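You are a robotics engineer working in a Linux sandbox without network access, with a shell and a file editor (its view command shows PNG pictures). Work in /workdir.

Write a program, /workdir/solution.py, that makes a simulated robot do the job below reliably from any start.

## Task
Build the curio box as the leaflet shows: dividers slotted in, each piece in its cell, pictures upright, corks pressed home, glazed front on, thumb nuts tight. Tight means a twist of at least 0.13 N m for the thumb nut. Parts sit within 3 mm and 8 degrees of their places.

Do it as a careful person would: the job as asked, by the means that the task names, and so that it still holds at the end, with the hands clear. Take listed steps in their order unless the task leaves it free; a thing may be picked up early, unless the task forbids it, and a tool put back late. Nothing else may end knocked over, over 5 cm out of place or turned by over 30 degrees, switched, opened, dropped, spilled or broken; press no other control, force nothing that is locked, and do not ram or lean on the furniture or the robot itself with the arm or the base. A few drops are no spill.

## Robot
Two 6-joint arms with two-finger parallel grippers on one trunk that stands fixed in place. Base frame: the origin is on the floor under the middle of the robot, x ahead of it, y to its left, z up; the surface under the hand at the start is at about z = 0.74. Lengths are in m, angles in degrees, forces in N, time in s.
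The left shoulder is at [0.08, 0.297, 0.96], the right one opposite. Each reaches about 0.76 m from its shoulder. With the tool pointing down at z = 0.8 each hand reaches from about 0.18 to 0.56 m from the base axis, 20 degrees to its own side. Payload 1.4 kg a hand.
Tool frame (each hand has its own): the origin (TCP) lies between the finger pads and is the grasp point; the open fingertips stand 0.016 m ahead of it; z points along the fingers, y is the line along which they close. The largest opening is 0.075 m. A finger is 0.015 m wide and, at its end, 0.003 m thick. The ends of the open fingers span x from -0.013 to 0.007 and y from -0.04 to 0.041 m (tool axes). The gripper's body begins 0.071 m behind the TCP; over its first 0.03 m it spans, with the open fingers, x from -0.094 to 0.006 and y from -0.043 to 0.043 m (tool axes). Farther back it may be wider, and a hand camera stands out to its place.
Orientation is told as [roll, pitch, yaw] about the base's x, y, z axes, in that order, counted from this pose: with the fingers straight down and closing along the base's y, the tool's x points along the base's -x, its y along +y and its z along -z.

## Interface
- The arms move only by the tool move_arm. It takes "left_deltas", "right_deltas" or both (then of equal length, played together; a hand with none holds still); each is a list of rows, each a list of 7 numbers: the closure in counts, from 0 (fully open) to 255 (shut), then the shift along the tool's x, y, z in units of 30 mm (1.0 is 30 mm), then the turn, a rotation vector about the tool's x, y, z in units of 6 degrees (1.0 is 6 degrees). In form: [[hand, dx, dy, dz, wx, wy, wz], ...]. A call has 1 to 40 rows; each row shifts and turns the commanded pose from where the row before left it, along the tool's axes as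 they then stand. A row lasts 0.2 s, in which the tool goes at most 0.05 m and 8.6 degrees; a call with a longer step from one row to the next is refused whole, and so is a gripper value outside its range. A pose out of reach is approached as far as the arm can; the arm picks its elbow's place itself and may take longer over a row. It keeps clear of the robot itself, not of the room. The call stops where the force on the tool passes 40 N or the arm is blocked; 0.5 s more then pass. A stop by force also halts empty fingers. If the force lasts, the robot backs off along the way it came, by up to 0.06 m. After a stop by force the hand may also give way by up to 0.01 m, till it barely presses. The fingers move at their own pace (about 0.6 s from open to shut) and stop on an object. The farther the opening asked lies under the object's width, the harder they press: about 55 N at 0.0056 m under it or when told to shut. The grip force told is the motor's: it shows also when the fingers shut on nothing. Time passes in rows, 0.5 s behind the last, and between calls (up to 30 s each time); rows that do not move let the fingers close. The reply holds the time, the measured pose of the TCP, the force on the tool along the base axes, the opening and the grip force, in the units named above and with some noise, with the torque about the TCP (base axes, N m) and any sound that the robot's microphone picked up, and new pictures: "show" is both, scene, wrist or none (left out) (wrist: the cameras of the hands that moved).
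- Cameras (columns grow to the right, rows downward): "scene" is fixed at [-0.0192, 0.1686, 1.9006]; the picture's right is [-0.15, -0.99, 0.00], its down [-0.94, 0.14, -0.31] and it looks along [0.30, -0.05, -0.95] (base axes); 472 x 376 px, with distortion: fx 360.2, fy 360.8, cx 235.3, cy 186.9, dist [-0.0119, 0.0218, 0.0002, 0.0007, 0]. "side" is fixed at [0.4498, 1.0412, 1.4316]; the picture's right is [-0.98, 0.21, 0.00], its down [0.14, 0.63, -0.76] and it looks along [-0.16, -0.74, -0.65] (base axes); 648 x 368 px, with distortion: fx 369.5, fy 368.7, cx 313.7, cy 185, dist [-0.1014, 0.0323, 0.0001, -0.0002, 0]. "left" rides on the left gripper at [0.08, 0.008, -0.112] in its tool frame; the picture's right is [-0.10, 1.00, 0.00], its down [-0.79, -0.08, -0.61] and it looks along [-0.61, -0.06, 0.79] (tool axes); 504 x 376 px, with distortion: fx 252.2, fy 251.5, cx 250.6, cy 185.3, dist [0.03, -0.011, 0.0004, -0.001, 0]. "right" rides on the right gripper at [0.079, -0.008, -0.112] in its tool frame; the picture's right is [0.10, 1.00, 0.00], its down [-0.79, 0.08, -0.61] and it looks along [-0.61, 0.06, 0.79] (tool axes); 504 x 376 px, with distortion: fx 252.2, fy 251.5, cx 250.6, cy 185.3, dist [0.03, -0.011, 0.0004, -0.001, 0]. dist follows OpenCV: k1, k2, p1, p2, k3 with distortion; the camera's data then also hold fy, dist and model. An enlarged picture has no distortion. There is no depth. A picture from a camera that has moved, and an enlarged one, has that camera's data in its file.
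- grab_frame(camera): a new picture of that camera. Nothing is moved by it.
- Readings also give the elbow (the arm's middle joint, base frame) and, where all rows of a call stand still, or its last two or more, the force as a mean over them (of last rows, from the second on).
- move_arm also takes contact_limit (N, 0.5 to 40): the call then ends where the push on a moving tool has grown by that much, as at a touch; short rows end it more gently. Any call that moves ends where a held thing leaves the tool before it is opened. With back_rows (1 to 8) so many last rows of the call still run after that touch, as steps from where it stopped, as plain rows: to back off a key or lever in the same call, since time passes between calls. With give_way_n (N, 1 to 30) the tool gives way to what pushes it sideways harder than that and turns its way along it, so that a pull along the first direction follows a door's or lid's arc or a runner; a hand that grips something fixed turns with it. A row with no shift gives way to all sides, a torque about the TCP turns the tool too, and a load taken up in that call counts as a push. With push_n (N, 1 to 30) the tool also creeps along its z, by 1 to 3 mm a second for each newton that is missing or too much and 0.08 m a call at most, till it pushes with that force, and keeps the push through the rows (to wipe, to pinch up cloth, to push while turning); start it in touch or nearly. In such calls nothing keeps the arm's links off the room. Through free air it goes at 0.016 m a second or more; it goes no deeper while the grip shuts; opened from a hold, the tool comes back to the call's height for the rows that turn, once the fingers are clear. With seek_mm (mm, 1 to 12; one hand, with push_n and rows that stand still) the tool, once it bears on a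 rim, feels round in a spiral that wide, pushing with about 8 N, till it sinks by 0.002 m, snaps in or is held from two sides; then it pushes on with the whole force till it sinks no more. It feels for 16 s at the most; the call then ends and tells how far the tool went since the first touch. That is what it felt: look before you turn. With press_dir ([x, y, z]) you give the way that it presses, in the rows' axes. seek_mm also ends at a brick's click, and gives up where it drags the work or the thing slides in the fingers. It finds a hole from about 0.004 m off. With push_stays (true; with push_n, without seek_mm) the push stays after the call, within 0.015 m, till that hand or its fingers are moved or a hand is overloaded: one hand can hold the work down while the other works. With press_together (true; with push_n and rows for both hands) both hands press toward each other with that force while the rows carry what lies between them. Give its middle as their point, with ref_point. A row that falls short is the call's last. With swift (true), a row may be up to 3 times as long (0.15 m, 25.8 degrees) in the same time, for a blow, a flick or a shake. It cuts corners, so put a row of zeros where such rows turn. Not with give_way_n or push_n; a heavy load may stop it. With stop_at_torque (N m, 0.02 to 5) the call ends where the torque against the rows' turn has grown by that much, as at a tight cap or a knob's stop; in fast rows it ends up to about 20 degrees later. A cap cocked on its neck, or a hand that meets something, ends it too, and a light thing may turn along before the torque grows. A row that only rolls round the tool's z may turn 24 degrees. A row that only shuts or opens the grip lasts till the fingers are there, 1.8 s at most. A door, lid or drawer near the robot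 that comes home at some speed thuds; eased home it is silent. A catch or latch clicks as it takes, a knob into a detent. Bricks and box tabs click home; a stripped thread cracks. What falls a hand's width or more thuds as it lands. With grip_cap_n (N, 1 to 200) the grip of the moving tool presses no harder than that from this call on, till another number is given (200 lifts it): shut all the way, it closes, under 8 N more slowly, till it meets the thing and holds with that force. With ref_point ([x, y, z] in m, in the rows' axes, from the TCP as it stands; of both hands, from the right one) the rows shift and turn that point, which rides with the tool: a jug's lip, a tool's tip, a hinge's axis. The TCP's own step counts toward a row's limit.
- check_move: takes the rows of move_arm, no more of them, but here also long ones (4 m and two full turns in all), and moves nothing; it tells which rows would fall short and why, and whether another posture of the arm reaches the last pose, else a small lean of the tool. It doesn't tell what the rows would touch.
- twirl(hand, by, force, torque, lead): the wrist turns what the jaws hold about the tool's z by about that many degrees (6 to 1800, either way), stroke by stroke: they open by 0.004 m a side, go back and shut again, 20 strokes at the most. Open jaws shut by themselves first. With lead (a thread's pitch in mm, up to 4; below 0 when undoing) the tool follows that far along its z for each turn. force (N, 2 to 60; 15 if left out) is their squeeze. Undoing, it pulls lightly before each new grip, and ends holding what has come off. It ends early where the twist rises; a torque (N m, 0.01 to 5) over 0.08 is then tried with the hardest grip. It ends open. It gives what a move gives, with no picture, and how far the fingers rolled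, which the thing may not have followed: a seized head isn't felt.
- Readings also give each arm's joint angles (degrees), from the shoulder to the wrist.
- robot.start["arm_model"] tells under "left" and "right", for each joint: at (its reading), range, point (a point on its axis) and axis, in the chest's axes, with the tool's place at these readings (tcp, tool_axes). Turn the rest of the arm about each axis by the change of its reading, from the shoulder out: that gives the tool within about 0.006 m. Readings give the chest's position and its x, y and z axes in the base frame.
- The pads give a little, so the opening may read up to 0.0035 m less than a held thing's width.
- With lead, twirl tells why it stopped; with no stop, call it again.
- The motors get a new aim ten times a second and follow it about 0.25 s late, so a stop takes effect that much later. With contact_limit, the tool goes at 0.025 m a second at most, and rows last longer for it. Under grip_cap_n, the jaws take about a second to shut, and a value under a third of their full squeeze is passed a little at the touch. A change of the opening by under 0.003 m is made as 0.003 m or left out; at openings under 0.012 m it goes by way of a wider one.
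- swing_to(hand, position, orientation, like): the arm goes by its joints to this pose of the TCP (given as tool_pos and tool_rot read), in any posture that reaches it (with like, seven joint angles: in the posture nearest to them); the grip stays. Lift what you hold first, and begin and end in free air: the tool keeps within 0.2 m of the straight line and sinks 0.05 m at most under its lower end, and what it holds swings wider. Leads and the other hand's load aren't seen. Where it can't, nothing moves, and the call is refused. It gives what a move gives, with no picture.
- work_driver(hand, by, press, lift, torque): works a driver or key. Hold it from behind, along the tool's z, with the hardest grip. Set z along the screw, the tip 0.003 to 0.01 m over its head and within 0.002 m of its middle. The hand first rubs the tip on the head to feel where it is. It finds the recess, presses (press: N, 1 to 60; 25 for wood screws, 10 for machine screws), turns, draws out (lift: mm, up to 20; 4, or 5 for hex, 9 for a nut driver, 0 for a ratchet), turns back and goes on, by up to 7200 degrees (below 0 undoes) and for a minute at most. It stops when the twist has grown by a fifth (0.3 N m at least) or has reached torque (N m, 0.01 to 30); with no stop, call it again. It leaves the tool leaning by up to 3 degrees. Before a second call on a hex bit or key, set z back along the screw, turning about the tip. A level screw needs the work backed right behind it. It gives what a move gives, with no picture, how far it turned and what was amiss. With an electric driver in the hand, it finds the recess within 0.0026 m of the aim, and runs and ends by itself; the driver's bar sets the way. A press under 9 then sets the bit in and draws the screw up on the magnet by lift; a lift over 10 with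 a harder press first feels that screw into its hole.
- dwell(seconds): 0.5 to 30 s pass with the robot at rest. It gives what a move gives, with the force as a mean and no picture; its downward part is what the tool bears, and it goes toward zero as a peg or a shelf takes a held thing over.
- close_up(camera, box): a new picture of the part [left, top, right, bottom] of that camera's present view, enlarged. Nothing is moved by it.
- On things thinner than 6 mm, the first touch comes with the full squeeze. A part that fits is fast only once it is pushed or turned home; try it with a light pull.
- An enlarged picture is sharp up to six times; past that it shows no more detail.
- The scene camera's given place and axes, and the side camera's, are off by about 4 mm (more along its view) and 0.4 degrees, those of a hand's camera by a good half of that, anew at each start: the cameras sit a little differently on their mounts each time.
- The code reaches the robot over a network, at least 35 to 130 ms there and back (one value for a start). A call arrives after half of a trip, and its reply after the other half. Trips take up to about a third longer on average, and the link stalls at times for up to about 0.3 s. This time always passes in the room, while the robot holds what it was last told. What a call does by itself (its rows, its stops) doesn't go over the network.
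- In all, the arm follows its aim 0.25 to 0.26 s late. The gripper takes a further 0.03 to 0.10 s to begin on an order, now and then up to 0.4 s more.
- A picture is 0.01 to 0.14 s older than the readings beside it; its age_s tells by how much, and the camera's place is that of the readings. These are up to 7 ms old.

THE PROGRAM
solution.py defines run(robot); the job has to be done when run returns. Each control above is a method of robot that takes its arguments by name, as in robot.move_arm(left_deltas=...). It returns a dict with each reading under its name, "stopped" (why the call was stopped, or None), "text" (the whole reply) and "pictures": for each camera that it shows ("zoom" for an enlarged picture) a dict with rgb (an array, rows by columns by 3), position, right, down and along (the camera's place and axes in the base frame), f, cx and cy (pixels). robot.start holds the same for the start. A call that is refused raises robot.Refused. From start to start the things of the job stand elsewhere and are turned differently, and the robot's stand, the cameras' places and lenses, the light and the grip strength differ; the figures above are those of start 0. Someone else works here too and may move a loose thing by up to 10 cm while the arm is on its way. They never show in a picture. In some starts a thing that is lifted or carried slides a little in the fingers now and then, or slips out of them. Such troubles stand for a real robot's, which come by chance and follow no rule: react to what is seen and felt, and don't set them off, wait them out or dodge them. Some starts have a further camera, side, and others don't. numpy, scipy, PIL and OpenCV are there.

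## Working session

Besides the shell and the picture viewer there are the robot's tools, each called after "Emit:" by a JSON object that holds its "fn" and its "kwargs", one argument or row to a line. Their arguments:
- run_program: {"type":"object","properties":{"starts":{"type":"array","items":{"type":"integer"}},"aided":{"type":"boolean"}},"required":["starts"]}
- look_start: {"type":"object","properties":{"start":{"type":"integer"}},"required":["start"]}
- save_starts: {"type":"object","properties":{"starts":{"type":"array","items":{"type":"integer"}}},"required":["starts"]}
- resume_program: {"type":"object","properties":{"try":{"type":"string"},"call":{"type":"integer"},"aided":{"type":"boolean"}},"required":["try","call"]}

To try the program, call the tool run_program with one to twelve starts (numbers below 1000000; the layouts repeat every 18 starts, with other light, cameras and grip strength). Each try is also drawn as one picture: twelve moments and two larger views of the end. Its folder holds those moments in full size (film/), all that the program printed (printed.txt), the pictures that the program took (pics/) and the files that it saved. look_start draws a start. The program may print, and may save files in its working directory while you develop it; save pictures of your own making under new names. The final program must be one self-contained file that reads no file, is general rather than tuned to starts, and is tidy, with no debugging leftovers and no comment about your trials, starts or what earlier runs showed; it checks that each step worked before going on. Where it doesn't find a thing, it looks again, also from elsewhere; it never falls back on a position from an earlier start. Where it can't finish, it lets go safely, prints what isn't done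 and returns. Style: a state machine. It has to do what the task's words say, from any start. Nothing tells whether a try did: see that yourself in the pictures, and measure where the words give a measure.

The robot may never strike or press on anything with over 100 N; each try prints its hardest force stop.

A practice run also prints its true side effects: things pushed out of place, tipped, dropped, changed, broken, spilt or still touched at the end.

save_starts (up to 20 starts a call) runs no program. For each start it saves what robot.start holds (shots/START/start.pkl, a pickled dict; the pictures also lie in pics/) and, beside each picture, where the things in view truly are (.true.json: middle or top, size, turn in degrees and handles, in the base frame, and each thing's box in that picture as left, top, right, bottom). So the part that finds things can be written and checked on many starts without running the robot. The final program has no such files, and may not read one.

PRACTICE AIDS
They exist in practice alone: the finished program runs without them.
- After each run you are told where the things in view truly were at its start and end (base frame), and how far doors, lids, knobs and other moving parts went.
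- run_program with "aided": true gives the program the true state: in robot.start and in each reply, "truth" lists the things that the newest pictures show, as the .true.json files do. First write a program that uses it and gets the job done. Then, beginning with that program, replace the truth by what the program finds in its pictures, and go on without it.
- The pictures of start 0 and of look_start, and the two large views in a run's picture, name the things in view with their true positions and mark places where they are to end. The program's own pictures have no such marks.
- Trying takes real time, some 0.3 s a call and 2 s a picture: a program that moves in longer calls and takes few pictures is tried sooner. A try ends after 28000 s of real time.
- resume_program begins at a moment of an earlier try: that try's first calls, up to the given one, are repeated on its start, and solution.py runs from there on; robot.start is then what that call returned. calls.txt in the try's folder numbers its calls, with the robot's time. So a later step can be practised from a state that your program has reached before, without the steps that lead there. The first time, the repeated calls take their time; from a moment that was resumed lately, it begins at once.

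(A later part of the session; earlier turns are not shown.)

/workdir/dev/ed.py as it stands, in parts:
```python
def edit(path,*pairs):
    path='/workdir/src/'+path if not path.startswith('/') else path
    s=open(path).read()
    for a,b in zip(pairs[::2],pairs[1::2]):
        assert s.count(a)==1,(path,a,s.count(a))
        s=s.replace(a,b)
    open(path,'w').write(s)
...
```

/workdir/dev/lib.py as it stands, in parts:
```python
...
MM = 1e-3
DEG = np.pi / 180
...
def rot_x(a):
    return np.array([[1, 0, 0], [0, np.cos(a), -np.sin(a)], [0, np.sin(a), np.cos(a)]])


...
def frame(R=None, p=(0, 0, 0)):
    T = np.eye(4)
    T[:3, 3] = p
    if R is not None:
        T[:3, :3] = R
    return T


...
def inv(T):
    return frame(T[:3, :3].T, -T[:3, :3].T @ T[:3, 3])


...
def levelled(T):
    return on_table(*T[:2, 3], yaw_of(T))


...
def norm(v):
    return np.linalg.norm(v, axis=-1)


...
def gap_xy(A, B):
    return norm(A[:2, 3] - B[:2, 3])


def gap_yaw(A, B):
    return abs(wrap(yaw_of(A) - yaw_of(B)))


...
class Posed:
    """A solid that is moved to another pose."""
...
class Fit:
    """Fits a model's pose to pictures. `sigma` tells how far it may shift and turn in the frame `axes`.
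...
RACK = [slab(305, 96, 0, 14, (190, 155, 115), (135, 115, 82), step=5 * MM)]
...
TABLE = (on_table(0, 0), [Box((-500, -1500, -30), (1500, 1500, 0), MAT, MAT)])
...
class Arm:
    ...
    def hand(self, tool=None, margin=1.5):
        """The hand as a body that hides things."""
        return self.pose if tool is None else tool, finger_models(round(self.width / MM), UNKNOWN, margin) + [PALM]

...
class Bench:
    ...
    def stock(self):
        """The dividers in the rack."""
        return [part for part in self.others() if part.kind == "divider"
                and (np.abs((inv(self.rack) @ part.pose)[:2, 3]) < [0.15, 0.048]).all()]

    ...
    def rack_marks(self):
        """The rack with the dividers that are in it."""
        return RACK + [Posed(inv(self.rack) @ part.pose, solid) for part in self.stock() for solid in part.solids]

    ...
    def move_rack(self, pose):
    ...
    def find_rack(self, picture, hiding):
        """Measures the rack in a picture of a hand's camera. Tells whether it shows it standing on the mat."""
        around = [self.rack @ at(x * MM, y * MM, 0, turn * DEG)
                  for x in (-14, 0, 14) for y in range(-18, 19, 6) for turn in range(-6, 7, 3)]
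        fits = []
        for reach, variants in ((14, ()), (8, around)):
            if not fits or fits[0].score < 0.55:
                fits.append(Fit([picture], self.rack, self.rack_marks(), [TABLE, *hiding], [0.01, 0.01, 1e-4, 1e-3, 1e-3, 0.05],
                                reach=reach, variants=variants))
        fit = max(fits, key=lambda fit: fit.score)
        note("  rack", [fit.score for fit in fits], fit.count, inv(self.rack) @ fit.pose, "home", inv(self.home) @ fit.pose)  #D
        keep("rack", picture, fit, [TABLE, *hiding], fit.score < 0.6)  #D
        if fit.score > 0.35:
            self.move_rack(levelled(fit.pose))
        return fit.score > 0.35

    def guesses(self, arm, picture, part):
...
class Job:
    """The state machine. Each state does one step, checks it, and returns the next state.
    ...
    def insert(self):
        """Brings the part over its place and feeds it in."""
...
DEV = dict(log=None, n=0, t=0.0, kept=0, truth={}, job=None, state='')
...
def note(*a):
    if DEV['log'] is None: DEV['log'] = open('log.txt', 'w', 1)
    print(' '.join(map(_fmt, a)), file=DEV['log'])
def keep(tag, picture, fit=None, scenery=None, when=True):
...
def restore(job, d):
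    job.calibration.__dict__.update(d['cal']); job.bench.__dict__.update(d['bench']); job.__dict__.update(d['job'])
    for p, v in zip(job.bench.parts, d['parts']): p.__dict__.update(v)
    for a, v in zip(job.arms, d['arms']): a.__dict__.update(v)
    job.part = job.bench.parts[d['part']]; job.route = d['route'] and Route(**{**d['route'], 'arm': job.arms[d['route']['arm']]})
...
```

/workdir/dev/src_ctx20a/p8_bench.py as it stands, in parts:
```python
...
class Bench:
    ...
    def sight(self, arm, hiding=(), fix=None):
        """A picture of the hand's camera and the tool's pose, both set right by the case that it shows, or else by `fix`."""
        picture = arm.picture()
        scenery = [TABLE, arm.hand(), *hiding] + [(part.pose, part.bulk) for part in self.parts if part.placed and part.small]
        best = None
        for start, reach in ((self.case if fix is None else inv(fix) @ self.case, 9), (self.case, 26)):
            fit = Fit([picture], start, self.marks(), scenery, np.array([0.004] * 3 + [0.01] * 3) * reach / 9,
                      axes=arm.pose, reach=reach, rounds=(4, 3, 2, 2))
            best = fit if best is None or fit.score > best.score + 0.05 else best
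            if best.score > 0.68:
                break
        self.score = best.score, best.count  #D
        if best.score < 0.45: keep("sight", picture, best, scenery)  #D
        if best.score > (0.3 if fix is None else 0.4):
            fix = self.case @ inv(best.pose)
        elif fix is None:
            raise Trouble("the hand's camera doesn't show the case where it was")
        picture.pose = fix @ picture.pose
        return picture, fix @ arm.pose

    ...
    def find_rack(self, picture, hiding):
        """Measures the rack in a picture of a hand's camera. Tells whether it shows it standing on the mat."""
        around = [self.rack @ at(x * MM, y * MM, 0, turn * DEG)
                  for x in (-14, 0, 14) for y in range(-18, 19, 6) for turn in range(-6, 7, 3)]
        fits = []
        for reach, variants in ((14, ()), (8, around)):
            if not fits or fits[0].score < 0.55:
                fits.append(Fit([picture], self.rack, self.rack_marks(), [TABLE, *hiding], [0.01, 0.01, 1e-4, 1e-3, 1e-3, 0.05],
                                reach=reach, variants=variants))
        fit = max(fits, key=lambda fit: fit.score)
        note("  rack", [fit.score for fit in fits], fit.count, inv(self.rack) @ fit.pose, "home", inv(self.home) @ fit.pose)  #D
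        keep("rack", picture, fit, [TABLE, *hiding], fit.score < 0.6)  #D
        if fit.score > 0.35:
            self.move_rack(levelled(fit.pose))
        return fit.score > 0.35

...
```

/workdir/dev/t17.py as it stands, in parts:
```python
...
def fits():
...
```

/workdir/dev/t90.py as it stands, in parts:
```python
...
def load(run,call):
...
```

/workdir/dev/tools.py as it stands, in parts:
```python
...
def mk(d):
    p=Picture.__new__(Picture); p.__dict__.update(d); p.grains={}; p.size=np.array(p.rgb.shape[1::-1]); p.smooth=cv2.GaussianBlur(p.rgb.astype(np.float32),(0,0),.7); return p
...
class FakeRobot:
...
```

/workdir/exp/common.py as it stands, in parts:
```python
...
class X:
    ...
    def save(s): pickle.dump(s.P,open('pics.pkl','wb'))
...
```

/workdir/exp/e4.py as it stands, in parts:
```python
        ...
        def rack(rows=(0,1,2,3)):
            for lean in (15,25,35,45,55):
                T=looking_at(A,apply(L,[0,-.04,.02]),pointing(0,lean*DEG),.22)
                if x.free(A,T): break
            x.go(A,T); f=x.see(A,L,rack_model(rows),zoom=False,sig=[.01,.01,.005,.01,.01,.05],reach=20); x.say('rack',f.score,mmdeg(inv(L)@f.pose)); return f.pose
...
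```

```bash
cd /workdir && grep -n "rack_marks" src/*.py; sed -n 62,83p src/p8*.py; grep -n "def keep" -A10 dev/lib.py; ls runs/06[67]_start20{56,38}/k/*rack*; grep -n "def hover_fit" -A14 src/p8*.py
```

```text
src/p8_bench.py:52:    def rack_marks(self):
src/p8_bench.py:133:        likeness, rack = view.find_large(FULL_RACK if self.rack is None else self.rack_marks(), self.rack)
src/p8_bench.py:227:                fits.append(Fit([picture], self.rack, self.rack_marks(), [TABLE, *hiding], [0.01, 0.01, 1e-4, 1e-3, 1e-3, 0.05],
    def move_rack(self, pose):
        if self.rack is None:
            self.rack = self.home = pose
            for part, (_, (x, y)) in zip(self.parts, RACK_SLOTS):
                part.pose = pose @ at(x * MM, y * MM, 5 * MM)
        for part in self.stock():
            part.pose = pose @ inv(self.rack) @ part.pose
        self.rack = pose

    def move_all(self, change):
        """Corrects all that the scene camera has told."""
        self.fixes[self.camera], self.case, self.rack, self.home, self.leaflet = (
            change @ pose for pose in (self.fixes[self.camera], self.case, self.rack, self.home, self.leaflet))
        self.mat, self.spaces, self.unseen = (apply(change, points) for points in (self.mat, self.spaces, self.unseen))
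        for part in self.others():
            part.pose = change @ part.pose

    def scene(self):
        picture = Picture(self.robot.grab_frame(camera=self.camera)["pictures"][self.camera])
        picture.pose = self.fixes[self.camera] @ picture.told
        return picture

1353:    def keep_to(self, outline):
1354-        """Leaves out what lies beyond an outline, and returns its inside."""
1355-        inside = cv2.fillConvexPoly(np.zeros(self.seen.shape, np.uint8), self.cell(outline)[:, ::-1].astype(np.int32), 1)
1356-        self.seen &= cv2.dilate(inside, np.ones((13, 13))) > 0
1357-        return inside
1358-
1359-    def hide(self, bodies, margin=2):
1360-        """Leaves out what these bodies cover."""
1361-        covered = np.zeros(self.seen.shape, np.uint8)
1362-        for corners in (apply(pose, solid.corners()) for pose, solids in bodies for solid in solids):
1363-            reach = (self.LEVEL - self.eye[2]) / np.minimum(corners[:, 2:] - self.eye[2], -5 * MM)
--
2668:def keep(tag, picture, fit=None, scenery=None, when=True):
2669-    if not (when or CONFIG.get('all')) or DEV['kept'] > CONFIG.get('max', 250): return
2670-    os.makedirs('k', exist_ok=True); DEV['kept'] += 1; name = f"k/{DEV['n']:04d}_{tag}"
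2671-    im = np.ascontiguousarray(picture.rgb).copy()
2672-    if fit is not None:
2673-        for view in fit.views:
2674-            if view.picture is picture:
2675-                for u, w in zip(picture.pixels(apply(fit.pose, view.points)), getattr(view, 'weight', np.zeros(len(view.points)))):
2676-                    cv2.circle(im, (int(round(u[0] * 8)), int(round(u[1] * 8))), 7, (255, 0, 0) if w > .3 else (0, 0, 255), -1, cv2.LINE_AA, 3)
2677-    cv2.imwrite(name + '.jpg', im[..., ::-1], [cv2.IMWRITE_JPEG_QUALITY, 88])
2678-    job = DEV['job']; d = dict(rgb=cv2.imencode('.png', picture.rgb)[1], pose=picture.pose, told=picture.told, focal=picture.focal, centre=picture.centre,
runs/066_start2056/k/0071_rack.jpg
runs/066_start2056/k/0071_rack.pkl
runs/067_start2038/k/0146_rack.jpg
runs/067_start2038/k/0146_rack.pkl
runs/067_start2038/k/0400_rack.jpg
runs/067_start2038/k/0400_rack.pkl
runs/067_start2038/k/0409_rack.jpg
runs/067_start2038/k/0409_rack.pkl
runs/067_start2056/k/0070_rack.jpg
runs/067_start2056/k/0070_rack.pkl
runs/067_start2056/k/0075_rack.jpg
runs/067_start2056/k/0075_rack.pkl
runs/067_start2056/k/0083_rack.jpg
runs/067_start2056/k/0083_rack.pkl
runs/067_start2056/k/0136_rack.jpg
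runs/067_start2056/k/0136_rack.pkl
runs/067_start2056/k/0143_rack.jpg
runs/067_start2056/k/0143_rack.pkl
runs/067_start2056/k/0386_rack.jpg
runs/067_start2056/k/0386_rack.pkl
runs/067_start2056/k/0391_rack.jpg
runs/067_start2056/k/0391_rack.pkl
253:    def hover_fit(self, arm, picture, part, pose):
254-        scenery = [TABLE, arm.hand()] + (self.bodies(part) if not part.small or self.in_case(pose) else [(self.case, CASE)])
255-        sigma = [0.002 if part.kind == "divider" else 0.006, 0.006, 0.001, 0.002, 0.002, 1e-4 if part.turns is ROUND else 0.05]
256-        fit = Fit([picture], pose, part.solids, scenery, sigma, reach=16 if part.kind == "front" else 6)
257-        note("  hover", fit.score, fit.count, inv(pose) @ fit.pose)  #D
258-        keep("hover", picture, fit, scenery, fit.score < 0.4)  #D
259-        return fit
260-
261-    def verify(self, arm, picture, part, guesses):
262-        """The best fit of a small part to a close-up, from these guesses at its pose."""
263-        rough = sorted((self.hover_fit(arm, picture, part, pose) for pose in guesses), key=lambda fit: -fit.score)
264-        tried, fits = [], []
265-        for pose in [fit.pose for fit in rough] + guesses[:1]:
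266-            if all(fit.score < 0.7 and gap_xy(pose, other) > 1.5 * MM for fit, other in zip(fits, tried)):
267-                tried.append(pose)
```

```bash
cd /workdir && cp -r src dev/src_ctx20b && python3 - <<'E'
import sys; sys.path.insert(0,'dev')
from ed import *
edit('p8_bench.py','''    def rack_marks(self):
        """The rack with the dividers that are in it."""
        return RACK + [Posed(inv(self.rack) @ part.pose, solid) for part in self.stock() for solid in part.solids]
''','''    def rack_marks(self, leaning=()):
        """The rack with the dividers that are in it. Those that are `leaning` do so toward the robot, as far as their slots let them."""
        lean, marks = rot_x(np.copysign(SLOT_PLAY, self.rack[:3, 1] @ self.rack[:3, 3])), list(RACK)
        for part in self.stock():
            seat = inv(self.rack) @ part.pose
            marks += [Posed(frame(lean @ seat[:3, :3], seat[:3, 3]) if part in leaning else seat, solid) for solid in part.solids]
        return marks
''','''        fits = []
        for reach, variants in ((14, ()), (8, around)):
            if not fits or fits[0].score < 0.55:
                fits.append(Fit([picture], self.rack, self.rack_marks(), [TABLE, *hiding], [0.01, 0.01, 1e-4, 1e-3, 1e-3, 0.05],
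                                reach=reach, variants=variants))
        fit = max(fits, key=lambda fit: fit.score)
''','''        stock, fits = self.stock(), []
        groups = [group for count in range(len(stock) * (gap_xy(self.rack, self.home) + gap_yaw(self.rack, self.home) > 0.1))
                  for group in itertools.combinations(stock, count + 1)]
        for leaning, reach, variants in [((), 14, ()), ((), 8, around)] + [(group, 14, ()) for group in groups]:
            if not fits or fits[0].score < 0.55:
                fits.append(Fit([picture], self.rack, self.rack_marks(leaning), [TABLE, *hiding], [0.01, 0.01, 1e-4, 1e-3, 1e-3, 0.05],
                                reach=reach, variants=variants))
        fit = max(fits, key=lambda fit: fit.score)
''')
s=open('src/p3_models.py').read() if __import__('os').path.exists('src/p3_models.py') else None
print(s is not None)
E
grep -n "RACK_SLOTS =" src/*.py; sed -n 2678,2682p dev/lib.py
```

```text
True
src/p3_models.py:96:RACK_SLOTS = [(258, (0, 34)), (130, (-80, 0)), (130, (80, 0)), (130, (0, -34))]
    job = DEV['job']; d = dict(rgb=cv2.imencode('.png', picture.rgb)[1], pose=picture.pose, told=picture.told, focal=picture.focal, centre=picture.centre,
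             job=snapshot(job), fit=fit and dict(pose=fit.pose, start=fit.start, axes=fit.axes, score=fit.score), scenery=[b[0] for b in scenery or ()], truth=DEV['truth'])
    pickle.dump(d, open(name + '.pkl', 'wb'))
    if when: note('    kept', name)
def true_of(name, near):
```

```bash
cd /workdir && python3 - <<'E'
import sys; sys.path.insert(0,'dev')
from ed import *
s=open('src/p8_bench.py').read()
a=s.index('        stock, fits = self.stock(), []'); b=s.index('        note("  rack", [fit')
s=s[:a]+'''        groups = [group for count in range(1, 5) for group in itertools.combinations(self.stock(), count)]
        best = None
        for leaning, reach, variants in [((), 14, ()), ((), 8, around)] + [(group, 14, ()) for group in groups]:
            fit = Fit([picture], self.rack, self.rack_marks(leaning), [TABLE, *hiding], [0.01, 0.01, 1e-4, 1e-3, 1e-3, 0.05],
                      reach=reach, variants=variants)
            note("    lean", len(leaning), fit.score) if CONFIG.get("leans") else None  #D
            best = fit if best is None or fit.score > best.score + 0.04 * bool(leaning) else best
            if best.score > (0.7 if leaning else 0.55):
                break
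'''+s[b:]
s=s.replace('''        note("  rack", [fit.score for fit in fits], fit.count, inv(self.rack) @ fit.pose, "home", inv(self.home) @ fit.pose)  #D
        keep("rack", picture, fit, [TABLE, *hiding], fit.score < 0.6)  #D
        if fit.score > 0.35:
            self.move_rack(levelled(fit.pose))
        return fit.score > 0.35
''','''        note("  rack", best.score, len(leaning), best.count, inv(self.rack) @ best.pose, "home", inv(self.home) @ best.pose)  #D
        keep("rack", picture, best, [TABLE, *hiding], best.score < 0.6)  #D
        if best.score > 0.35:
            self.move_rack(levelled(best.pose))
        return best.score > 0.35
''')
open('src/p8_bench.py','w').write(s)
edit('p3_models.py','RACK_SLOTS = [(258, (0, 34)), (130, (-80, 0)), (130, (80, 0)), (130, (0, -34))]','RACK_SLOTS, SLOT_PLAY = [(258, (0, 34)), (130, (-80, 0)), (130, (80, 0)), (130, (0, -34))], 6 * DEG')
E
echo '{"max":120}' > dev/config.json; bash dev/build.sh; cd dev; cat > t124.py <<'E'
from t97 import *
import lib,time
lib.keep=lambda *a,**k:None
for f in sys.argv[1:]:
    d=pickle.load(open(f,'rb')); job=Job(FakeRobot(0)); DEV['job']=job; DEV['log']=sys.stdout; restore(job,d['job']); b=job.bench
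    p=mk(dict(rgb=cv2.imdecode(d['rgb'],1),pose=d['pose'],told=d['told'],focal=d['focal'],centre=d['centre']))
    arm=job.route.arm; hiding=[arm.hand()]+([(arm.pose@job.held,job.part.bulk)] if job.held is not None else [])
    tr=[t for t in (d['truth'] or []) if 'divider' in t.get('name','')]
    def err(rack):
        out=[]
        for part in b.stock():
            pose=rack@inv(b.rack)@part.pose
            if tr:
                t=min(tr,key=lambda t:norm(np.array(t['middle'][:2])-pose[:2,3])); out.append(np.round((inv(pose)@np.r_[t['middle'],1])[:2]/MM).astype(int).tolist())
        return out
    old=err(levelled(d['fit']['pose'])); t=time.process_time()
    print(f[8:],'old %.2f'%d['fit']['score'],old,end=' '); b.find_rack(p,hiding); print('        new',err(b.rack),'cpu %.1f'%(time.process_time()-t))
E
python3 t124.py ../runs/06[67]_start20{56,38,62}/k/*rack.pkl 2>&1 | cut -c1-220 | grep -v Errno | head -60
```

```text
Traceback (most recent call last):
  File "/workdir/dev/t124.py", line 8, in <module>
    tr=[t for t in (d['truth'] or []) if 'divider' in t.get('name','')]
                                                      ^^^^^
AttributeError: 'str' object has no attribute 'get'
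```

```bash
cd /workdir/dev; grep -n "def true_rack" -A6 lib.py; python3 -c "
from t97 import *
d=pickle.load(open('../runs/067_start2056/k/0070_rack.pkl','rb')); print(str(d['truth'])[:700])"
```

```text
2704:def true_rack(robot):
2705-    robot.grab_frame(camera=DEV['job'].route.arm.side)
2706-    return [(np.array(t['centre']) / MM - [0, 0, 740], t.get('tilt')) for key, things in DEV['truth'].items() if 'divider' in key or 'rack' in key for t in things if t['centre'][1] < -.05]
2707-class Logged:
2708-    def __init__(s, r):
2709-        s.r = r; s.start = r.start; s.Refused = r.Refused; s.see(r.start)
2710-        if r.start['time'] > 0: s.start = {**pickle.load(open('/workdir/shots/0/start.pkl', 'rb')), 'time': r.start['time']}
{'black curio case': [{'name': 'black curio case', 'centre': [0.522, 0.135, 0.769], 'size': [0.271, 0.143, 0.058], 'yaw': -89.0, 'tilt': 0, 'foot_top_z': [0.74, 0.797]}], 'long divider': [{'name': 'long divider', 'centre': [0.704, -0.194, 0.762], 'size': [0.258, 0.003, 0.035], 'yaw': -118.0, 'tilt': 0, 'foot_top_z': [0.745, 0.78]}], 'short divider': [{'name': 'short divider', 'centre': [0.71, -0.106, 0.763], 'size': [0.13, 0.003, 0.035], 'yaw': -118.0, 'tilt': 6, 'foot_top_z': [0.745, 0.78]}, {'name': 'short divider', 'centre': [0.636, -0.247, 0.763], 'size': [0.13, 0.003, 0.035], 'yaw': -118.0, 'tilt': 6, 'foot_top_z': [0.745, 0.78]}, {'name': 'short divider', 'centre': [0.644, -0.162, 0.76
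```

```bash
cd /workdir/dev; sed -i "s/tr=\[t for t in (d\['truth'\] or \[\]) if 'divider' in t.get('name','')\]/tr=[t for k,v in d['truth'].items() if 'divider' in k for t in v]/; s/t\['middle'\]/t['centre']/g" t124.py; python3 t124.py ../runs/06[67]_start20{56,38,62}/k/*rack.pkl 2>&1 | cut -c1-220 | head -60
```

```text
066_start2056/k/0071_rack.pkl old 0.32 [[2, -2], [1, 4], [0, -2], [0, 0]]   rack 0.61 4 317 [2.4 -0.4 0.0 | 0.0 0.0 0.8] home [5.1 -7.7 0.0 | 0.0 -0.0 -35.7]
        new [[2, -4], [1, 1], [1, -1], [1, -2]] cpu 1.2
067_start2056/k/0070_rack.pkl old 0.52 [[3, -1], [2, -1], [1, -3], [2, 0]]   rack 0.75 1 343 [-1.1 1.0 0.0 | 0.0 -0.0 1.3] home [2.5 -4.2 0.0 | 0.0 -0.0 -34.9]
        new [[4, 0], [3, -1], [2, -2], [3, 0]] cpu 0.4
067_start2056/k/0075_rack.pkl old 0.39 [[4, 2], [4, -2], [3, 3], [5, 3]]   rack 0.39 4 361 [-2.3 -2.7 0.0 | 0.0 0.0 -2.3] home [0.5 -5.5 0.0 | 0.0 0.0 -36.7]
        new [[4, 2], [4, -2], [3, 3], [5, 3]] cpu 1.6
067_start2056/k/0083_rack.pkl old 0.54 [[14, 4], [14, 3], [14, 5]]   rack 0.70 3 346 [-2.3 -0.1 -0.0 | 0.0 -0.0 1.0] home [-1.4 -4.1 -0.0 | 0.0 -0.0 -35.7]
        new [[7, 1], [6, 0], [6, 2]] cpu 0.7
067_start2056/k/0136_rack.pkl old 0.47 [[5, 2], [5, 4], [4, 4]]   rack 0.73 2 291 [8.5 3.9 0.0 | -0.0 -0.0 0.6] home [-0.1 -3.7 0.0 | -0.0 -0.0 -35.3]
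        new [[6, -2], [6, 1], [5, 1]] cpu 0.5
067_start2056/k/0143_rack.pkl old 0.50 [[4, 4], [4, 2]]   rack 0.50 2 175 [0.3 -0.9 -0.0 | -0.0 -0.0 -0.2] home [-1.7 -8.1 -0.0 | -0.0 -0.0 -35.5]
        new [[4, 4], [4, 2]] cpu 0.3
067_start2056/k/0386_rack.pkl old 0.54 [[8, 2]]   rack 0.68 1 168 [-3.2 -0.7 0.0 | -0.0 0.0 -2.0] home [-2.2 -11.9 0.0 | -0.0 0.0 -26.9]
        new [[8, -2]] cpu 0.2
067_start2056/k/0391_rack.pkl old 0.41 [[5, 1]]   rack 0.59 1 173 [2.3 5.1 0.0 | -0.0 -0.0 0.0] home [0.5 -11.7 0.0 | -0.0 -0.0 -26.9]
        new [[6, -3]] cpu 0.2
067_start2038/k/0146_rack.pkl old 0.43 [[1, 1], [1, 1]]   rack 0.67 2 172 [2.4 5.0 -0.0 | -0.0 0.0 -0.9] home [6.6 0.7 -0.0 | -0.0 0.0 -35.4]
        new [[0, -3], [1, -2]] cpu 0.3
067_start2038/k/0400_rack.pkl old 0.47 [[-3, 0]]   rack 0.54 1 179 [4.2 5.0 -0.0 | -0.0 -0.0 0.0] home [7.2 -1.6 -0.0 | -0.0 -0.0 -24.9]
        new [[-3, -4]] cpu 0.2
067_start2038/k/0409_rack.pkl old 0.42 []   rack 0.42 0 80 [-1.8 0.5 0.0 | 0.0 -0.0 0.6] home [3.9 -3.5 0.0 | 0.0 -0.0 -24.6]
        new [] cpu 0.1
067_start2062/k/0117_rack.pkl old 0.58 [[1, 1], [1, 1], [1, 1]]   rack 0.58 0 118 [-3.4 0.3 0.0 | -0.0 0.0 0.4] home [-1.8 1.0 0.0 | -0.0 0.0 -0.1]
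        new [[1, 1], [1, 1], [1, 1]] cpu 0.0
067_start2062/k/0123_rack.pkl old 0.46 [[1, 5], [2, 3]]   rack 0.46 2 48 [-0.1 -2.8 0.0 | 0.0 -0.0 -1.2] home [-2.0 -1.8 0.0 | 0.0 -0.0 -1.3]
        new [[1, 5], [2, 3]] cpu 0.2
067_start2062/k/0176_rack.pkl old 0.41 [[-1, 1], [-1, 3]]   rack 0.55 2 141 [2.7 5.7 -0.0 | -0.0 -0.0 1.5] home [0.9 3.8 -0.0 | -0.0 -0.0 0.2]
        new [[-2, -3], [-1, -2]] cpu 0.3
067_start2062/k/0183_rack.pkl old 0.50 [[-1, 2]]   rack 0.50 1 50 [0.1 0.3 0.0 | 0.0 -0.0 -0.2] home [0.9 0.5 0.0 | 0.0 -0.0 -1.2]
        new [[-1, 2]] cpu 0.2
067_start2062/k/0240_rack.pkl old 0.53 [[-3, 0]]   rack 0.60 1 131 [1.8 3.0 -0.0 | -0.0 -0.0 1.6] home [2.8 3.5 -0.0 | -0.0 -0.0 0.3]
        new [[-3, -3]] cpu 0.2
067_start2062/k/0246_rack.pkl old 0.59 []   rack 0.59 0 86 [-0.0 -1.1 0.0 | -0.0 0.0 0.7] home [2.6 1.0 0.0 | -0.0 0.0 -0.4]
        new [] cpu 0.0
```

```bash
cd /workdir && python3 - <<'E'
s=open('src/p8_bench.py').read()
a=s.index('        groups = [group for count in range(1, 5)'); b=s.index('        note("  rack", best.score')
s=s[:a]+'''        def fitted(leaning=(), **search):
            return Fit([picture], self.rack, self.rack_marks(leaning), [TABLE, *hiding], [0.01, 0.01, 1e-4, 1e-3, 1e-3, 0.05], **search)

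        best = fitted(reach=14)
        if best.score < 0.55:
            best = max(best, fitted(reach=8, variants=around), key=lambda fit: fit.score)
        if best.score <= 0.35:
            fits = [fitted(group, reach=14) for count in range(1, 5) for group in itertools.combinations(self.stock(), count)]
            best = max([best] + [fit for fit in fits if fit.score > 0.48], key=lambda fit: fit.score)
'''+s[b:]
s=s.replace('best.score, len(leaning), best.count','best.score, best.count')
s=s.replace('''for turn in range(-6, 7, 3)]
        def fitted''','''for turn in range(-6, 7, 3)]

        def fitted''')
open('src/p8_bench.py','w').write(s)
E
bash dev/build.sh; python3 dev/names.py | grep -v "unused local"; (cd dev; python3 t124.py ../runs/066_start2056/k/*rack.pkl ../runs/067_start2062/k/01[27]*rack.pkl 2>&1 | cut -c1-200); python3 dev/final.py && cp dev/final_solution.py solution.py && cp -r src dev/src_ctx20c; diff <(cat runs/064_start2062/solution.py) solution.py; grep -n -e "note(" -e "#D" -e "DEV" -e "open(" -e "truth" solution.py; python3 -c "import ast;ast.parse(open('solution.py').read())"; awk 'length>140' solution.py | wc -l
```

```text
unused globals ['run']
attrs? ['RUSAGE_SELF', '_asdict', '_replace', 'as_euler', 'as_rotvec', 'equations', 'format_exc', 'from_matrix', 'getrusage', 'grab_frame', 'lru_cache', 'move_arm', 'process_time', 'query', 'read', 'ru_maxrss', 'suppress', 'swing_to', 'vertices']
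unused methods []
066_start2056/k/0071_rack.pkl old 0.32 [[2, -2], [1, 4], [0, -2], [0, 0]]   rack 0.61 314 [2.4 -0.4 0.0 | 0.0 0.0 0.8] home [5.0 -7.7 0.0 | 0.0 -0.0 -35.7]
        new [[2, -4], [1, 1], [1, -1], [1, -2]] cpu 1.1
067_start2062/k/0123_rack.pkl old 0.46 [[1, 5], [2, 3]]   rack 0.46 48 [-0.1 -2.8 0.0 | 0.0 -0.0 -1.2] home [-2.0 -1.8 0.0 | 0.0 -0.0 -1.3]
        new [[1, 5], [2, 3]] cpu 0.1
067_start2062/k/0176_rack.pkl old 0.41 [[-1, 1], [-1, 3]]   rack 0.41 117 [2.7 2.1 0.0 | 0.0 -0.0 0.3] home [0.7 0.2 0.0 | 0.0 -0.0 -1.1]
        new [[-1, 1], [-1, 3]] cpu 0.2
2596 lines, longest 147
613c613
< RACK_SLOTS = [(258, (0, 34)), (130, (-80, 0)), (130, (80, 0)), (130, (0, -34))]
---
> RACK_SLOTS, SLOT_PLAY = [(258, (0, 34)), (130, (-80, 0)), (130, (80, 0)), (130, (0, -34))], 6 * DEG
1254c1254,1255
<     None if there is none. The last divider has to leave the rack near its home."""
---
>     None if there is none. The last divider has to leave the rack near its home. Where it can be done, the move ends
>     with the hand upright enough for the rack to lie flat."""
1278c1279
<     for (need, parts), (move, rack) in itertools.product(((all, stock), (any, wanted)), enumerate(racks)):
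---
>     for (need, parts), tilt, (move, rack) in itertools.product(((all, stock), (any, wanted)), (6 * DEG, np.inf), enumerate(racks)):
1283a1285,1286
>                 upright = seats[0] @ frame(rot_x(np.clip(untwist(touch @ inv(grip))[3], -tilt, tilt))) @ grip
>                 cost = cost if arm.slack(arm.angles(upright)) > 5 * DEG else np.inf
1539,1541c1542,1548
<     def rack_marks(self):
<         """The rack with the dividers that are in it."""
<         return RACK + [Posed(inv(self.rack) @ part.pose, solid) for part in self.stock() for solid in part.solids]
---
>     def rack_marks(self, leaning=()):
>         """The rack with the dividers that are in it. Those that are `leaning` do so toward the robot, as far as their slots let them."""
>         lean, marks = rot_x(np.copysign(SLOT_PLAY, self.rack[:3, 1] @ self.rack[:3, 3])), list(RACK)
>         for part in self.stock():
>             seat = inv(self.rack) @ part.pose
>             marks += [Posed(frame(lean @ seat[:3, :3], seat[:3, 3]) if part in leaning else seat, solid) for solid in part.solids]
>         return marks
1703,1711c1710,1722
<         fits = []
<         for reach, variants in ((14, ()), (8, around)):
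<             if not fits or fits[0].score < 0.55:
<                 fits.append(Fit([picture], self.rack, self.rack_marks(), [TABLE, *hiding], [0.01, 0.01, 1e-4, 1e-3, 1e-3, 0.05],
<                                 reach=reach, variants=variants))
<         fit = max(fits, key=lambda fit: fit.score)
<         if fit.score > 0.35:
<             self.move_rack(levelled(fit.pose))
<         return fit.score > 0.35
---
> 
>         def fitted(leaning=(), **search):
>             return Fit([picture], self.rack, self.rack_marks(leaning), [TABLE, *hiding], [0.01, 0.01, 1e-4, 1e-3, 1e-3, 0.05], **search)
> 
>         best = fitted(reach=14)
>         if best.score < 0.55:
>             best = max(best, fitted(reach=8, variants=around), key=lambda fit: fit.score)
>         if best.score <= 0.35:
>             fits = [fitted(group, reach=14) for count in range(1, 5) for group in itertools.combinations(self.stock(), count)]
>             best = max([best] + [fit for fit in fits if fit.score > 0.48], key=lambda fit: fit.score)
>         if best.score > 0.35:
>             self.move_rack(levelled(best.pose))
>         return best.score > 0.35
1903c1914,1915
<         """Measures the part in the fingers. A divider that has tipped out of this grip is set on the rim, which turns it back."""
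---
>         """Measures the part in the fingers. A divider that has tipped out of this grip, by more than the hand can make up for,
>         is set on the rim, which turns it back."""
1910c1922,1924
<             if abs(slope) < (0.18 if self.bench.terrain().clearance(hand) else 0.07):
---
>             tools = [self.tool_at(at(z=self.depth + 0.01) @ frame(rot_y(tilt * DEG))) for tilt in (-3, 3)]
>             free = self.bench.terrain().clearance(hand) and all(self.arm.slack(self.arm.angles(tool)) > 3 * DEG for tool in tools)
>             if abs(slope) < (0.18 if free and not self.part.failed else 0.07):
2396c2410,2411
<         """Slides the rack over the mat, holding it by one of its dividers."""
---
>         """Slides the rack over the mat by one of its dividers, which it presses into its slot. A banked hand tips the rack,
>         so it comes as upright as its reach allows before it lets go."""
2398,2399c2413,2414
<         seat, end = inv(bench.rack) @ part.pose, route.end @ route.touch
<         end = shifted(end, (route.end - end @ inv(route.grip))[:3, 3] * [1, 1, 0] - 2 * MM * UP)
---
>         seat, bank = inv(bench.rack) @ part.pose, untwist(route.touch @ inv(route.grip))[3]
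>         banked, *ends = (route.end @ frame(rot_x(angle)) @ route.grip for angle in np.linspace(bank, 0, 1 + int(abs(bank) / DEG)))
2401,2402c2416,2419
<         arm.line(end, step=8 * MM, turn=2 * DEG)
<         arm.settle(end, 2 * MM, 4 * MM, 3)
---
>         path = [blend(arm.pose, banked, share) for share in np.linspace(0, 1, 26)]
>         path += itertools.takewhile(lambda end: arm.slack(arm.angles(end)) > 5 * DEG, ends)
>         arm.swing(*(arm.leaning(arm.angles(pose), FINGERTIP, -4 * UP) for pose in path[:1] + path))
>         arm.settle(path[-1], 3 * MM, 5 * MM, 3)
773:        """How far the nearest joint is from its limit, as read or in truth. The elbow counts less, as it nears its end fast."""
3
```

Emit:
{"fn": "run_program", "kwargs": {
  "starts": [2064,2065,2066,2067,2068,2069],
  "aided": false
}}

```text
start 2064: the program ran to its end; ended at 2595 s after 2279 calls; force stops 0; side effects: none; picture: runs/069_start2064/film.png
truly, at the start (base frame, m): black curio case middle [0.482, 0.132, 0.769], turned -93.0 degrees; long divider middle [0.66, -0.22, 0.762], turned -88.0 degrees; short divider middle [0.624, -0.141, 0.762], turned -88.0 degrees; short divider middle [0.629, -0.301, 0.762], turned -88.0 degrees; short divider middle [0.592, -0.222, 0.762], turned -88.0 degrees; red pigment jar middle [0.416, -0.267, 0.751], turned 21.0 degrees; blue pigment jar middle [0.342, 0.013, 0.751], turned 167.0 degrees; green pigment jar middle [0.401, -0.188, 0.751], turned -118.0 degrees; red cotton reel middle [0.445, -0.322, 0.755], turned -151.0 degrees; black cotton reel middle [0.528, -0.104, 0.755], turned 174.0 degrees; fish picture block middle [0.353, -0.093, 0.753], turned -146.0 degrees; bee picture block middle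 [0.755, -0.199, 0.753], turned -73.0 degrees; watch picture block middle [0.417, -0.386, 0.753], turned 102.0 degrees; glazed front middle [0.423, 0.454, 0.753], turned -88.0 degrees; cork stopper middle [0.355, 0.109, 0.748], turned -152.0 degrees; cork stopper middle [0.351, -0.216, 0.748], turned -36.0 degrees
truly, at the end (base frame, m): black curio case middle [0.48, 0.134, 0.769], turned -94.0 degrees; long divider middle [0.481, 0.134, 0.764], turned -94.0 degrees; short divider middle [0.476, 0.07, 0.764], turned 176.0 degrees; short divider middle [0.481, 0.134, 0.764], turned 176.0 degrees; short divider middle [0.485, 0.198, 0.764], turned 176.0 degrees; red pigment jar middle [0.451, 0.169, 0.758], turned 59.0 degrees; blue pigment jar middle [0.52, 0.228, 0.758], turned -136.0 degrees; green pigment jar middle [0.506, 0.037, 0.758], turned 177.0 degrees; red cotton reel middle [0.51, 0.1, 0.761], turned -111.0 degrees; black cotton reel middle [0.442, 0.04, 0.761], turned -133.0 degrees; fish picture block middle [0.447, 0.105, 0.759], turned -94.0 degrees; bee picture block middle [0.515, 0.164, 0.759], turned -94.0 degrees; watch picture block middle [0.456, 0.233, 0.759], turned -94.0 degrees; glazed front middle [0.481, 0.135, 0.796], turned 86.0 degrees; cork stopper middle [0.52, 0.228, 0.772], turned -125.0 degrees; cork stopper middle [0.506, 0.037, 0.772], turned -69.0 degrees
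red jar: the jaws haven't shut on it
The curio box is built.

start 2065: the program ran to its end; ended at 2468 s after 2216 calls; force stops 0; side effects: none; picture: runs/069_start2065/film.png
truly, at the start (base frame, m): black curio case middle [0.356, 0.094, 0.769], turned 89.0 degrees; long divider middle [0.469, -0.264, 0.762], turned -91.0 degrees; short divider middle [0.437, -0.183, 0.762], turned -91.0 degrees; short divider middle [0.433, -0.343, 0.762], turned -91.0 degrees; short divider middle [0.401, -0.262, 0.762], turned -91.0 degrees; red pigment jar middle [0.227, -0.252, 0.751], turned -71.0 degrees; blue pigment jar middle [0.193, 0.077, 0.751], turned 60.0 degrees; green pigment jar middle [0.195, -0.312, 0.751], turned -144.0 degrees; red cotton reel middle [0.296, -0.207, 0.755], turned -125.0 degrees; black cotton reel middle [0.539, -0.253, 0.755], turned -1.0 degrees; fish picture block middle [0.326, -0.109, 0.753], turned 56.0 degrees; bee picture block middle [0.278, -0.329, 0.753], turned -49.0 degrees; watch picture block middle [0.579, -0.169, 0.753], turned 68.0 degrees; glazed front middle [0.267, 0.403, 0.753], turned -93.0 degrees; cork stopper middle [0.233, -0.049, 0.748], turned -78.0 degrees; cork stopper middle [0.224, -0.097, 0.748], turned 15.0 degrees
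truly, at the end (base frame, m): black curio case middle [0.355, 0.095, 0.769], turned 88.0 degrees; long divider middle [0.355, 0.095, 0.764], turned -92.0 degrees; short divider middle [0.358, 0.159, 0.764], turned 178.0 degrees; short divider middle [0.355, 0.095, 0.764], turned -2.0 degrees; short divider middle [0.353, 0.031, 0.764], turned 178.0 degrees; red pigment jar middle [0.386, 0.062, 0.758], turned -148.0 degrees; red cotton reel middle [0.324, 0.129, 0.761], turned -83.0 degrees; black cotton reel middle [0.391, 0.19, 0.761], turned 85.0 degrees; fish picture block middle [0.389, 0.126, 0.759], turned 88.0 degrees; bee picture block middle [0.321, 0.064, 0.759], turned 88.0 degrees; watch picture block middle [0.383, -0.002, 0.759], turned 88.0 degrees; glazed front middle [0.355, 0.096, 0.796], turned 88.0 degrees; cork stopper middle [0.328, 0.192, 0.772], turned -22.0 degrees; cork stopper middle [0.319, 0.001, 0.772], turned 26.0 degrees; cork stopper middle [0.386, 0.062, 0.772], turned 23.0 degrees; thumb nut middle [0.416, -0.039, 0.794], turned 148.0 degrees
The curio box is built.

start 2066: the program ran to its end; ended at 2376 s after 2082 calls; force stops 0; side effects: none; picture: runs/069_start2066/film.png
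truly, at the start (base frame, m): black curio case middle [0.436, 0.075, 0.769], turned 99.0 degrees; long divider middle [0.598, -0.294, 0.762], turned -91.0 degrees; short divider middle [0.566, -0.213, 0.762], turned -91.0 degrees; short divider middle [0.563, -0.373, 0.762], turned -91.0 degrees; short divider middle [0.53, -0.293, 0.762], turned -91.0 degrees; red pigment jar middle [0.398, -0.16, 0.751], turned -144.0 degrees; blue pigment jar middle [0.302, 0.078, 0.751], turned -151.0 degrees; green pigment jar middle [0.386, -0.416, 0.751], turned -27.0 degrees; red cotton reel middle [0.419, -0.216, 0.755], turned -43.0 degrees; black cotton reel middle [0.295, -0.32, 0.755], turned 39.0 degrees; fish picture block middle [0.371, -0.299, 0.753], turned 15.0 degrees; bee picture block middle [0.291, -0.221, 0.753], turned -157.0 degrees; watch picture block middle [0.427, -0.29, 0.753], turned -83.0 degrees; glazed front middle [0.395, 0.434, 0.753], turned -88.0 degrees; cork stopper middle [0.355, -0.215, 0.748], turned 101.0 degrees; cork stopper middle [0.298, -0.014, 0.748], turned -52.0 degrees
truly, at the end (base frame, m): black curio case middle [0.437, 0.074, 0.769], turned 99.0 degrees; long divider middle [0.437, 0.074, 0.764], turned -81.0 degrees; short divider middle [0.437, 0.074, 0.764], turned -171.0 degrees; short divider middle [0.446, 0.011, 0.764], turned 9.0 degrees; short divider middle [0.427, 0.137, 0.764], turned -171.0 degrees; red pigment jar middle [0.474, 0.047, 0.758], turned -165.0 degrees; blue pigment jar middle [0.419, -0.025, 0.758], turned 143.0 degrees; green pigment jar middle [0.391, 0.164, 0.758], turned 26.0 degrees; red cotton reel middle [0.401, 0.101, 0.761], turned 40.0 degrees; black cotton reel middle [0.455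, 0.173, 0.761], turned 35.0 degrees; fish picture block middle [0.464, 0.111, 0.759], turned 99.0 degrees; bee picture block middle [0.41, 0.038, 0.759], turned 99.0 degrees; watch picture block middle [0.483, -0.016, 0.759], turned 99.0 degrees; glazed front middle [0.438, 0.073, 0.796], turned 99.0 degrees; cork stopper middle [0.419, -0.025, 0.772], turned 123.0 degrees; cork stopper middle [0.474, 0.047, 0.772], turned -11.0 degrees
The curio box is built.

start 2067: the program ran to its end; ended at 2325 s after 2005 calls; force stops 0; side effects: none; picture: runs/069_start2067/film.png
truly, at the start (base frame, m): black curio case middle [0.416, 0.081, 0.769], turned -99.0 degrees; long divider middle [0.59, -0.3, 0.762], turned -87.0 degrees; short divider middle [0.553, -0.222, 0.762], turned -87.0 degrees; short divider middle [0.56, -0.382, 0.762], turned -87.0 degrees; short divider middle [0.522, -0.303, 0.762], turned -87.0 degrees; red pigment jar middle [0.354, -0.27, 0.751], turned 24.0 degrees; blue pigment jar middle [0.651, -0.148, 0.751], turned 75.0 degrees; green pigment jar middle [0.43, -0.442, 0.751], turned -26.0 degrees; red cotton reel middle [0.292, -0.328, 0.755], turned -157.0 degrees; black cotton reel middle [0.444, -0.286, 0.755], turned -115.0 degrees; fish picture block middle [0.427, -0.179, 0.753], turned 80.0 degrees; bee picture block middle [0.668, -0.218, 0.753], turned 126.0 degrees; watch picture block middle [0.366, -0.181, 0.753], turned 177.0 degrees; glazed front middle [0.348, 0.433, 0.753], turned -91.0 degrees; cork stopper middle [0.283, 0.049, 0.748], turned 145.0 degrees; cork stopper middle [0.286, -0.45, 0.748], turned -180.0 degrees
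truly, at the end (base frame, m): black curio case middle [0.413, 0.082, 0.769], turned -100.0 degrees; long divider middle [0.413, 0.082, 0.764], turned 81.0 degrees; short divider middle [0.402, 0.019, 0.764], turned 170.0 degrees; short divider middle [0.423, 0.145, 0.764], turned -10.0 degrees; short divider middle [0.413, 0.082, 0.764], turned -10.0 degrees; red pigment jar middle [0.387, 0.119, 0.758], turned 104.0 degrees; blue pigment jar middle [0.461, 0.172, 0.758], turned 140.0 degrees; green pigment jar middle [0.429, -0.018, 0.758], turned 85.0 degrees; red cotton reel middle [0.439, 0.045, 0.761], turned -41.0 degrees; black cotton reel middle [0.365, -0.007, 0.761], turned -124.0 degrees; fish picture block middle [0.376, 0.056, 0.759], turned -100.0 degrees; bee picture block middle [0.45, 0.109, 0.759], turned -100.0 degrees; watch picture block middle [0.398, 0.182, 0.759], turned -100.0 degrees; glazed front middle [0.414, 0.082, 0.796], turned 81.0 degrees; cork stopper middle [0.461, 0.172, 0.772], turned 167.0 degrees; cork stopper middle [0.429, -0.018, 0.772], turned -135.0 degrees
The curio box is built.

start 2068: the program ran to its end; ended at 2534 s after 2193 calls; force stops 0; side effects: none; picture: runs/069_start2068/film.png
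truly, at the start (base frame, m): black curio case middle [0.485, 0.021, 0.769], turned -84.0 degrees; long divider middle [0.642, -0.321, 0.762], turned -89.0 degrees; short divider middle [0.607, -0.242, 0.762], turned -89.0 degrees; short divider middle [0.609, -0.402, 0.762], turned -89.0 degrees; short divider middle [0.574, -0.322, 0.762], turned -89.0 degrees; red pigment jar middle [0.501, -0.167, 0.751], turned -129.0 degrees; blue pigment jar middle [0.753, -0.404, 0.751], turned 83.0 degrees; green pigment jar middle [0.437, -0.294, 0.751], turned -27.0 degrees; red cotton reel middle [0.418, -0.225, 0.755], turned -122.0 degrees; black cotton reel middle [0.389, -0.337, 0.755], turned -178.0 degrees; fish picture block middle [0.365, -0.052, 0.753], turned 10.0 degrees; bee picture block middle [0.751, -0.232, 0.753], turned -161.0 degrees; watch picture block middle [0.414, -0.399, 0.753], turned -118.0 degrees; glazed front middle [0.44, 0.349, 0.753], turned -86.0 degrees; cork stopper middle [0.362, 0.105, 0.748], turned 36.0 degrees; cork stopper middle [0.37, -0.108, 0.748], turned 19.0 degrees
truly, at the end (base frame, m): black curio case middle [0.487, 0.02, 0.769], turned -83.0 degrees; long divider middle [0.487, 0.02, 0.764], turned 97.0 degrees; short divider middle [0.487, 0.02, 0.764], turned 7.0 degrees; short divider middle [0.495, -0.043, 0.764], turned 7.0 degrees; short divider middle [0.479, 0.084, 0.764], turned 7.0 degrees; red pigment jar middle [0.451, 0.048, 0.758], turned -122.0 degrees; blue pigment jar middle [0.507, 0.12, 0.758], turned 85.0 degrees; green pigment jar middle [0.531, -0.07, 0.758], turned -19.0 degrees; red cotton reel middle [0.523, -0.007, 0.761], turned -129.0 degrees; black cotton reel middle [0.467, -0.079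, 0.761], turned -172.0 degrees; fish picture block middle [0.46, -0.015, 0.759], turned -83.0 degrees; bee picture block middle [0.515, 0.056, 0.759], turned -83.0 degrees; watch picture block middle [0.442, 0.112, 0.759], turned -83.0 degrees; glazed front middle [0.488, 0.02, 0.796], turned 97.0 degrees; cork stopper middle [0.507, 0.12, 0.772], turned 28.0 degrees; cork stopper middle [0.451, 0.048, 0.772], turned 11.0 degrees
The curio box is built.

start 2069: the program ran to its end; ended at 2646 s after 2216 calls; force stops 0; side effects: none; picture: runs/069_start2069/film.png
truly, at the start (base frame, m): black curio case middle [0.48, 0.125, 0.769], turned -89.0 degrees; long divider middle [0.651, -0.195, 0.762], turned -90.0 degrees; short divider middle [0.617, -0.115, 0.762], turned -90.0 degrees; short divider middle [0.617, -0.275, 0.762], turned -90.0 degrees; short divider middle [0.583, -0.195, 0.762], turned -90.0 degrees; red pigment jar middle [0.371, -0.031, 0.751], turned 69.0 degrees; blue pigment jar middle [0.366, -0.106, 0.751], turned -175.0 degrees; green pigment jar middle [0.365, 0.03, 0.751], turned 134.0 degrees; red cotton reel middle [0.4, -0.214, 0.755], turned -140.0 degrees; black cotton reel middle [0.48, -0.343, 0.755], turned 164.0 degrees; fish picture block middle [0.716, -0.329, 0.753], turned -158.0 degrees; bee picture block middle [0.454, -0.275, 0.753], turned -103.0 degrees; watch picture block middle [0.755, -0.119, 0.753], turned 147.0 degrees; glazed front middle [0.417, 0.466, 0.753], turned -86.0 degrees; cork stopper middle [0.351, 0.091, 0.748], turned 147.0 degrees; cork stopper middle [0.338, -0.239, 0.748], turned -5.0 degrees
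truly, at the end (base frame, m): black curio case middle [0.472, 0.126, 0.769], turned -88.0 degrees; long divider middle [0.472, 0.126, 0.764], turned -87.0 degrees; short divider middle [0.474, 0.062, 0.764], turned -177.0 degrees; short divider middle [0.472, 0.126, 0.764], turned -177.0 degrees; short divider middle [0.469, 0.19, 0.764], turned -178.0 degrees; red pigment jar middle [0.438, 0.157, 0.758], turned 132.0 degrees; blue pigment jar middle [0.5, 0.224, 0.758], turned -112.0 degrees; green pigment jar middle [0.508, 0.032, 0.758], turned -178.0 degrees; red cotton reel middle [0.505, 0.096, 0.761], turned -63.0 degrees; black cotton reel middle [0.444, 0.029, 0.761], turned 166.0 degrees; fish picture block middle [0.442, 0.093, 0.759], turned -87.0 degrees; bee picture block middle [0.502, 0.16, 0.759], turned -87.0 degrees; watch picture block middle [0.435, 0.221, 0.759], turned -88.0 degrees; glazed front middle [0.472, 0.126, 0.796], turned 93.0 degrees; cork stopper middle [0.5, 0.224, 0.772], turned 179.0 degrees; cork stopper middle [0.508, 0.032, 0.772], turned -27.0 degrees
The curio box is built.
```

```bash
cd /workdir; python3 - <<'E'
from PIL import Image, ImageDraw
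import glob
im=Image.new('RGB',(3*640,2*480))
for k,s in enumerate(range(2064,2070)):
    f=sorted(glob.glob(f'runs/069_start{s}/film/*.png'))[-1]; a=Image.open(f).convert('RGB'); print(f,a.size)
    w,h=a.size; a=a.crop((int(w*.15),int(h*.12),int(w*.85),int(h*.82))).resize((640,480),Image.LANCZOS); ImageDraw.Draw(a).text((4,4),str(s),fill='red'); im.paste(a,(k%3*640,k//3*480))
im.save('dev/ends069.png')
E
ls dev/*.py | grep -i -e torque -e nut -e ends -e judge | head
```

```text
runs/069_start2064/film/11_2595s.png (640, 400)
runs/069_start2065/film/11_2468s.png (640, 400)
runs/069_start2066/film/11_2376s.png (640, 400)
runs/069_start2067/film/11_2325s.png (640, 400)
runs/069_start2068/film/11_2534s.png (640, 400)
runs/069_start2069/film/11_2646s.png (640, 400)
```

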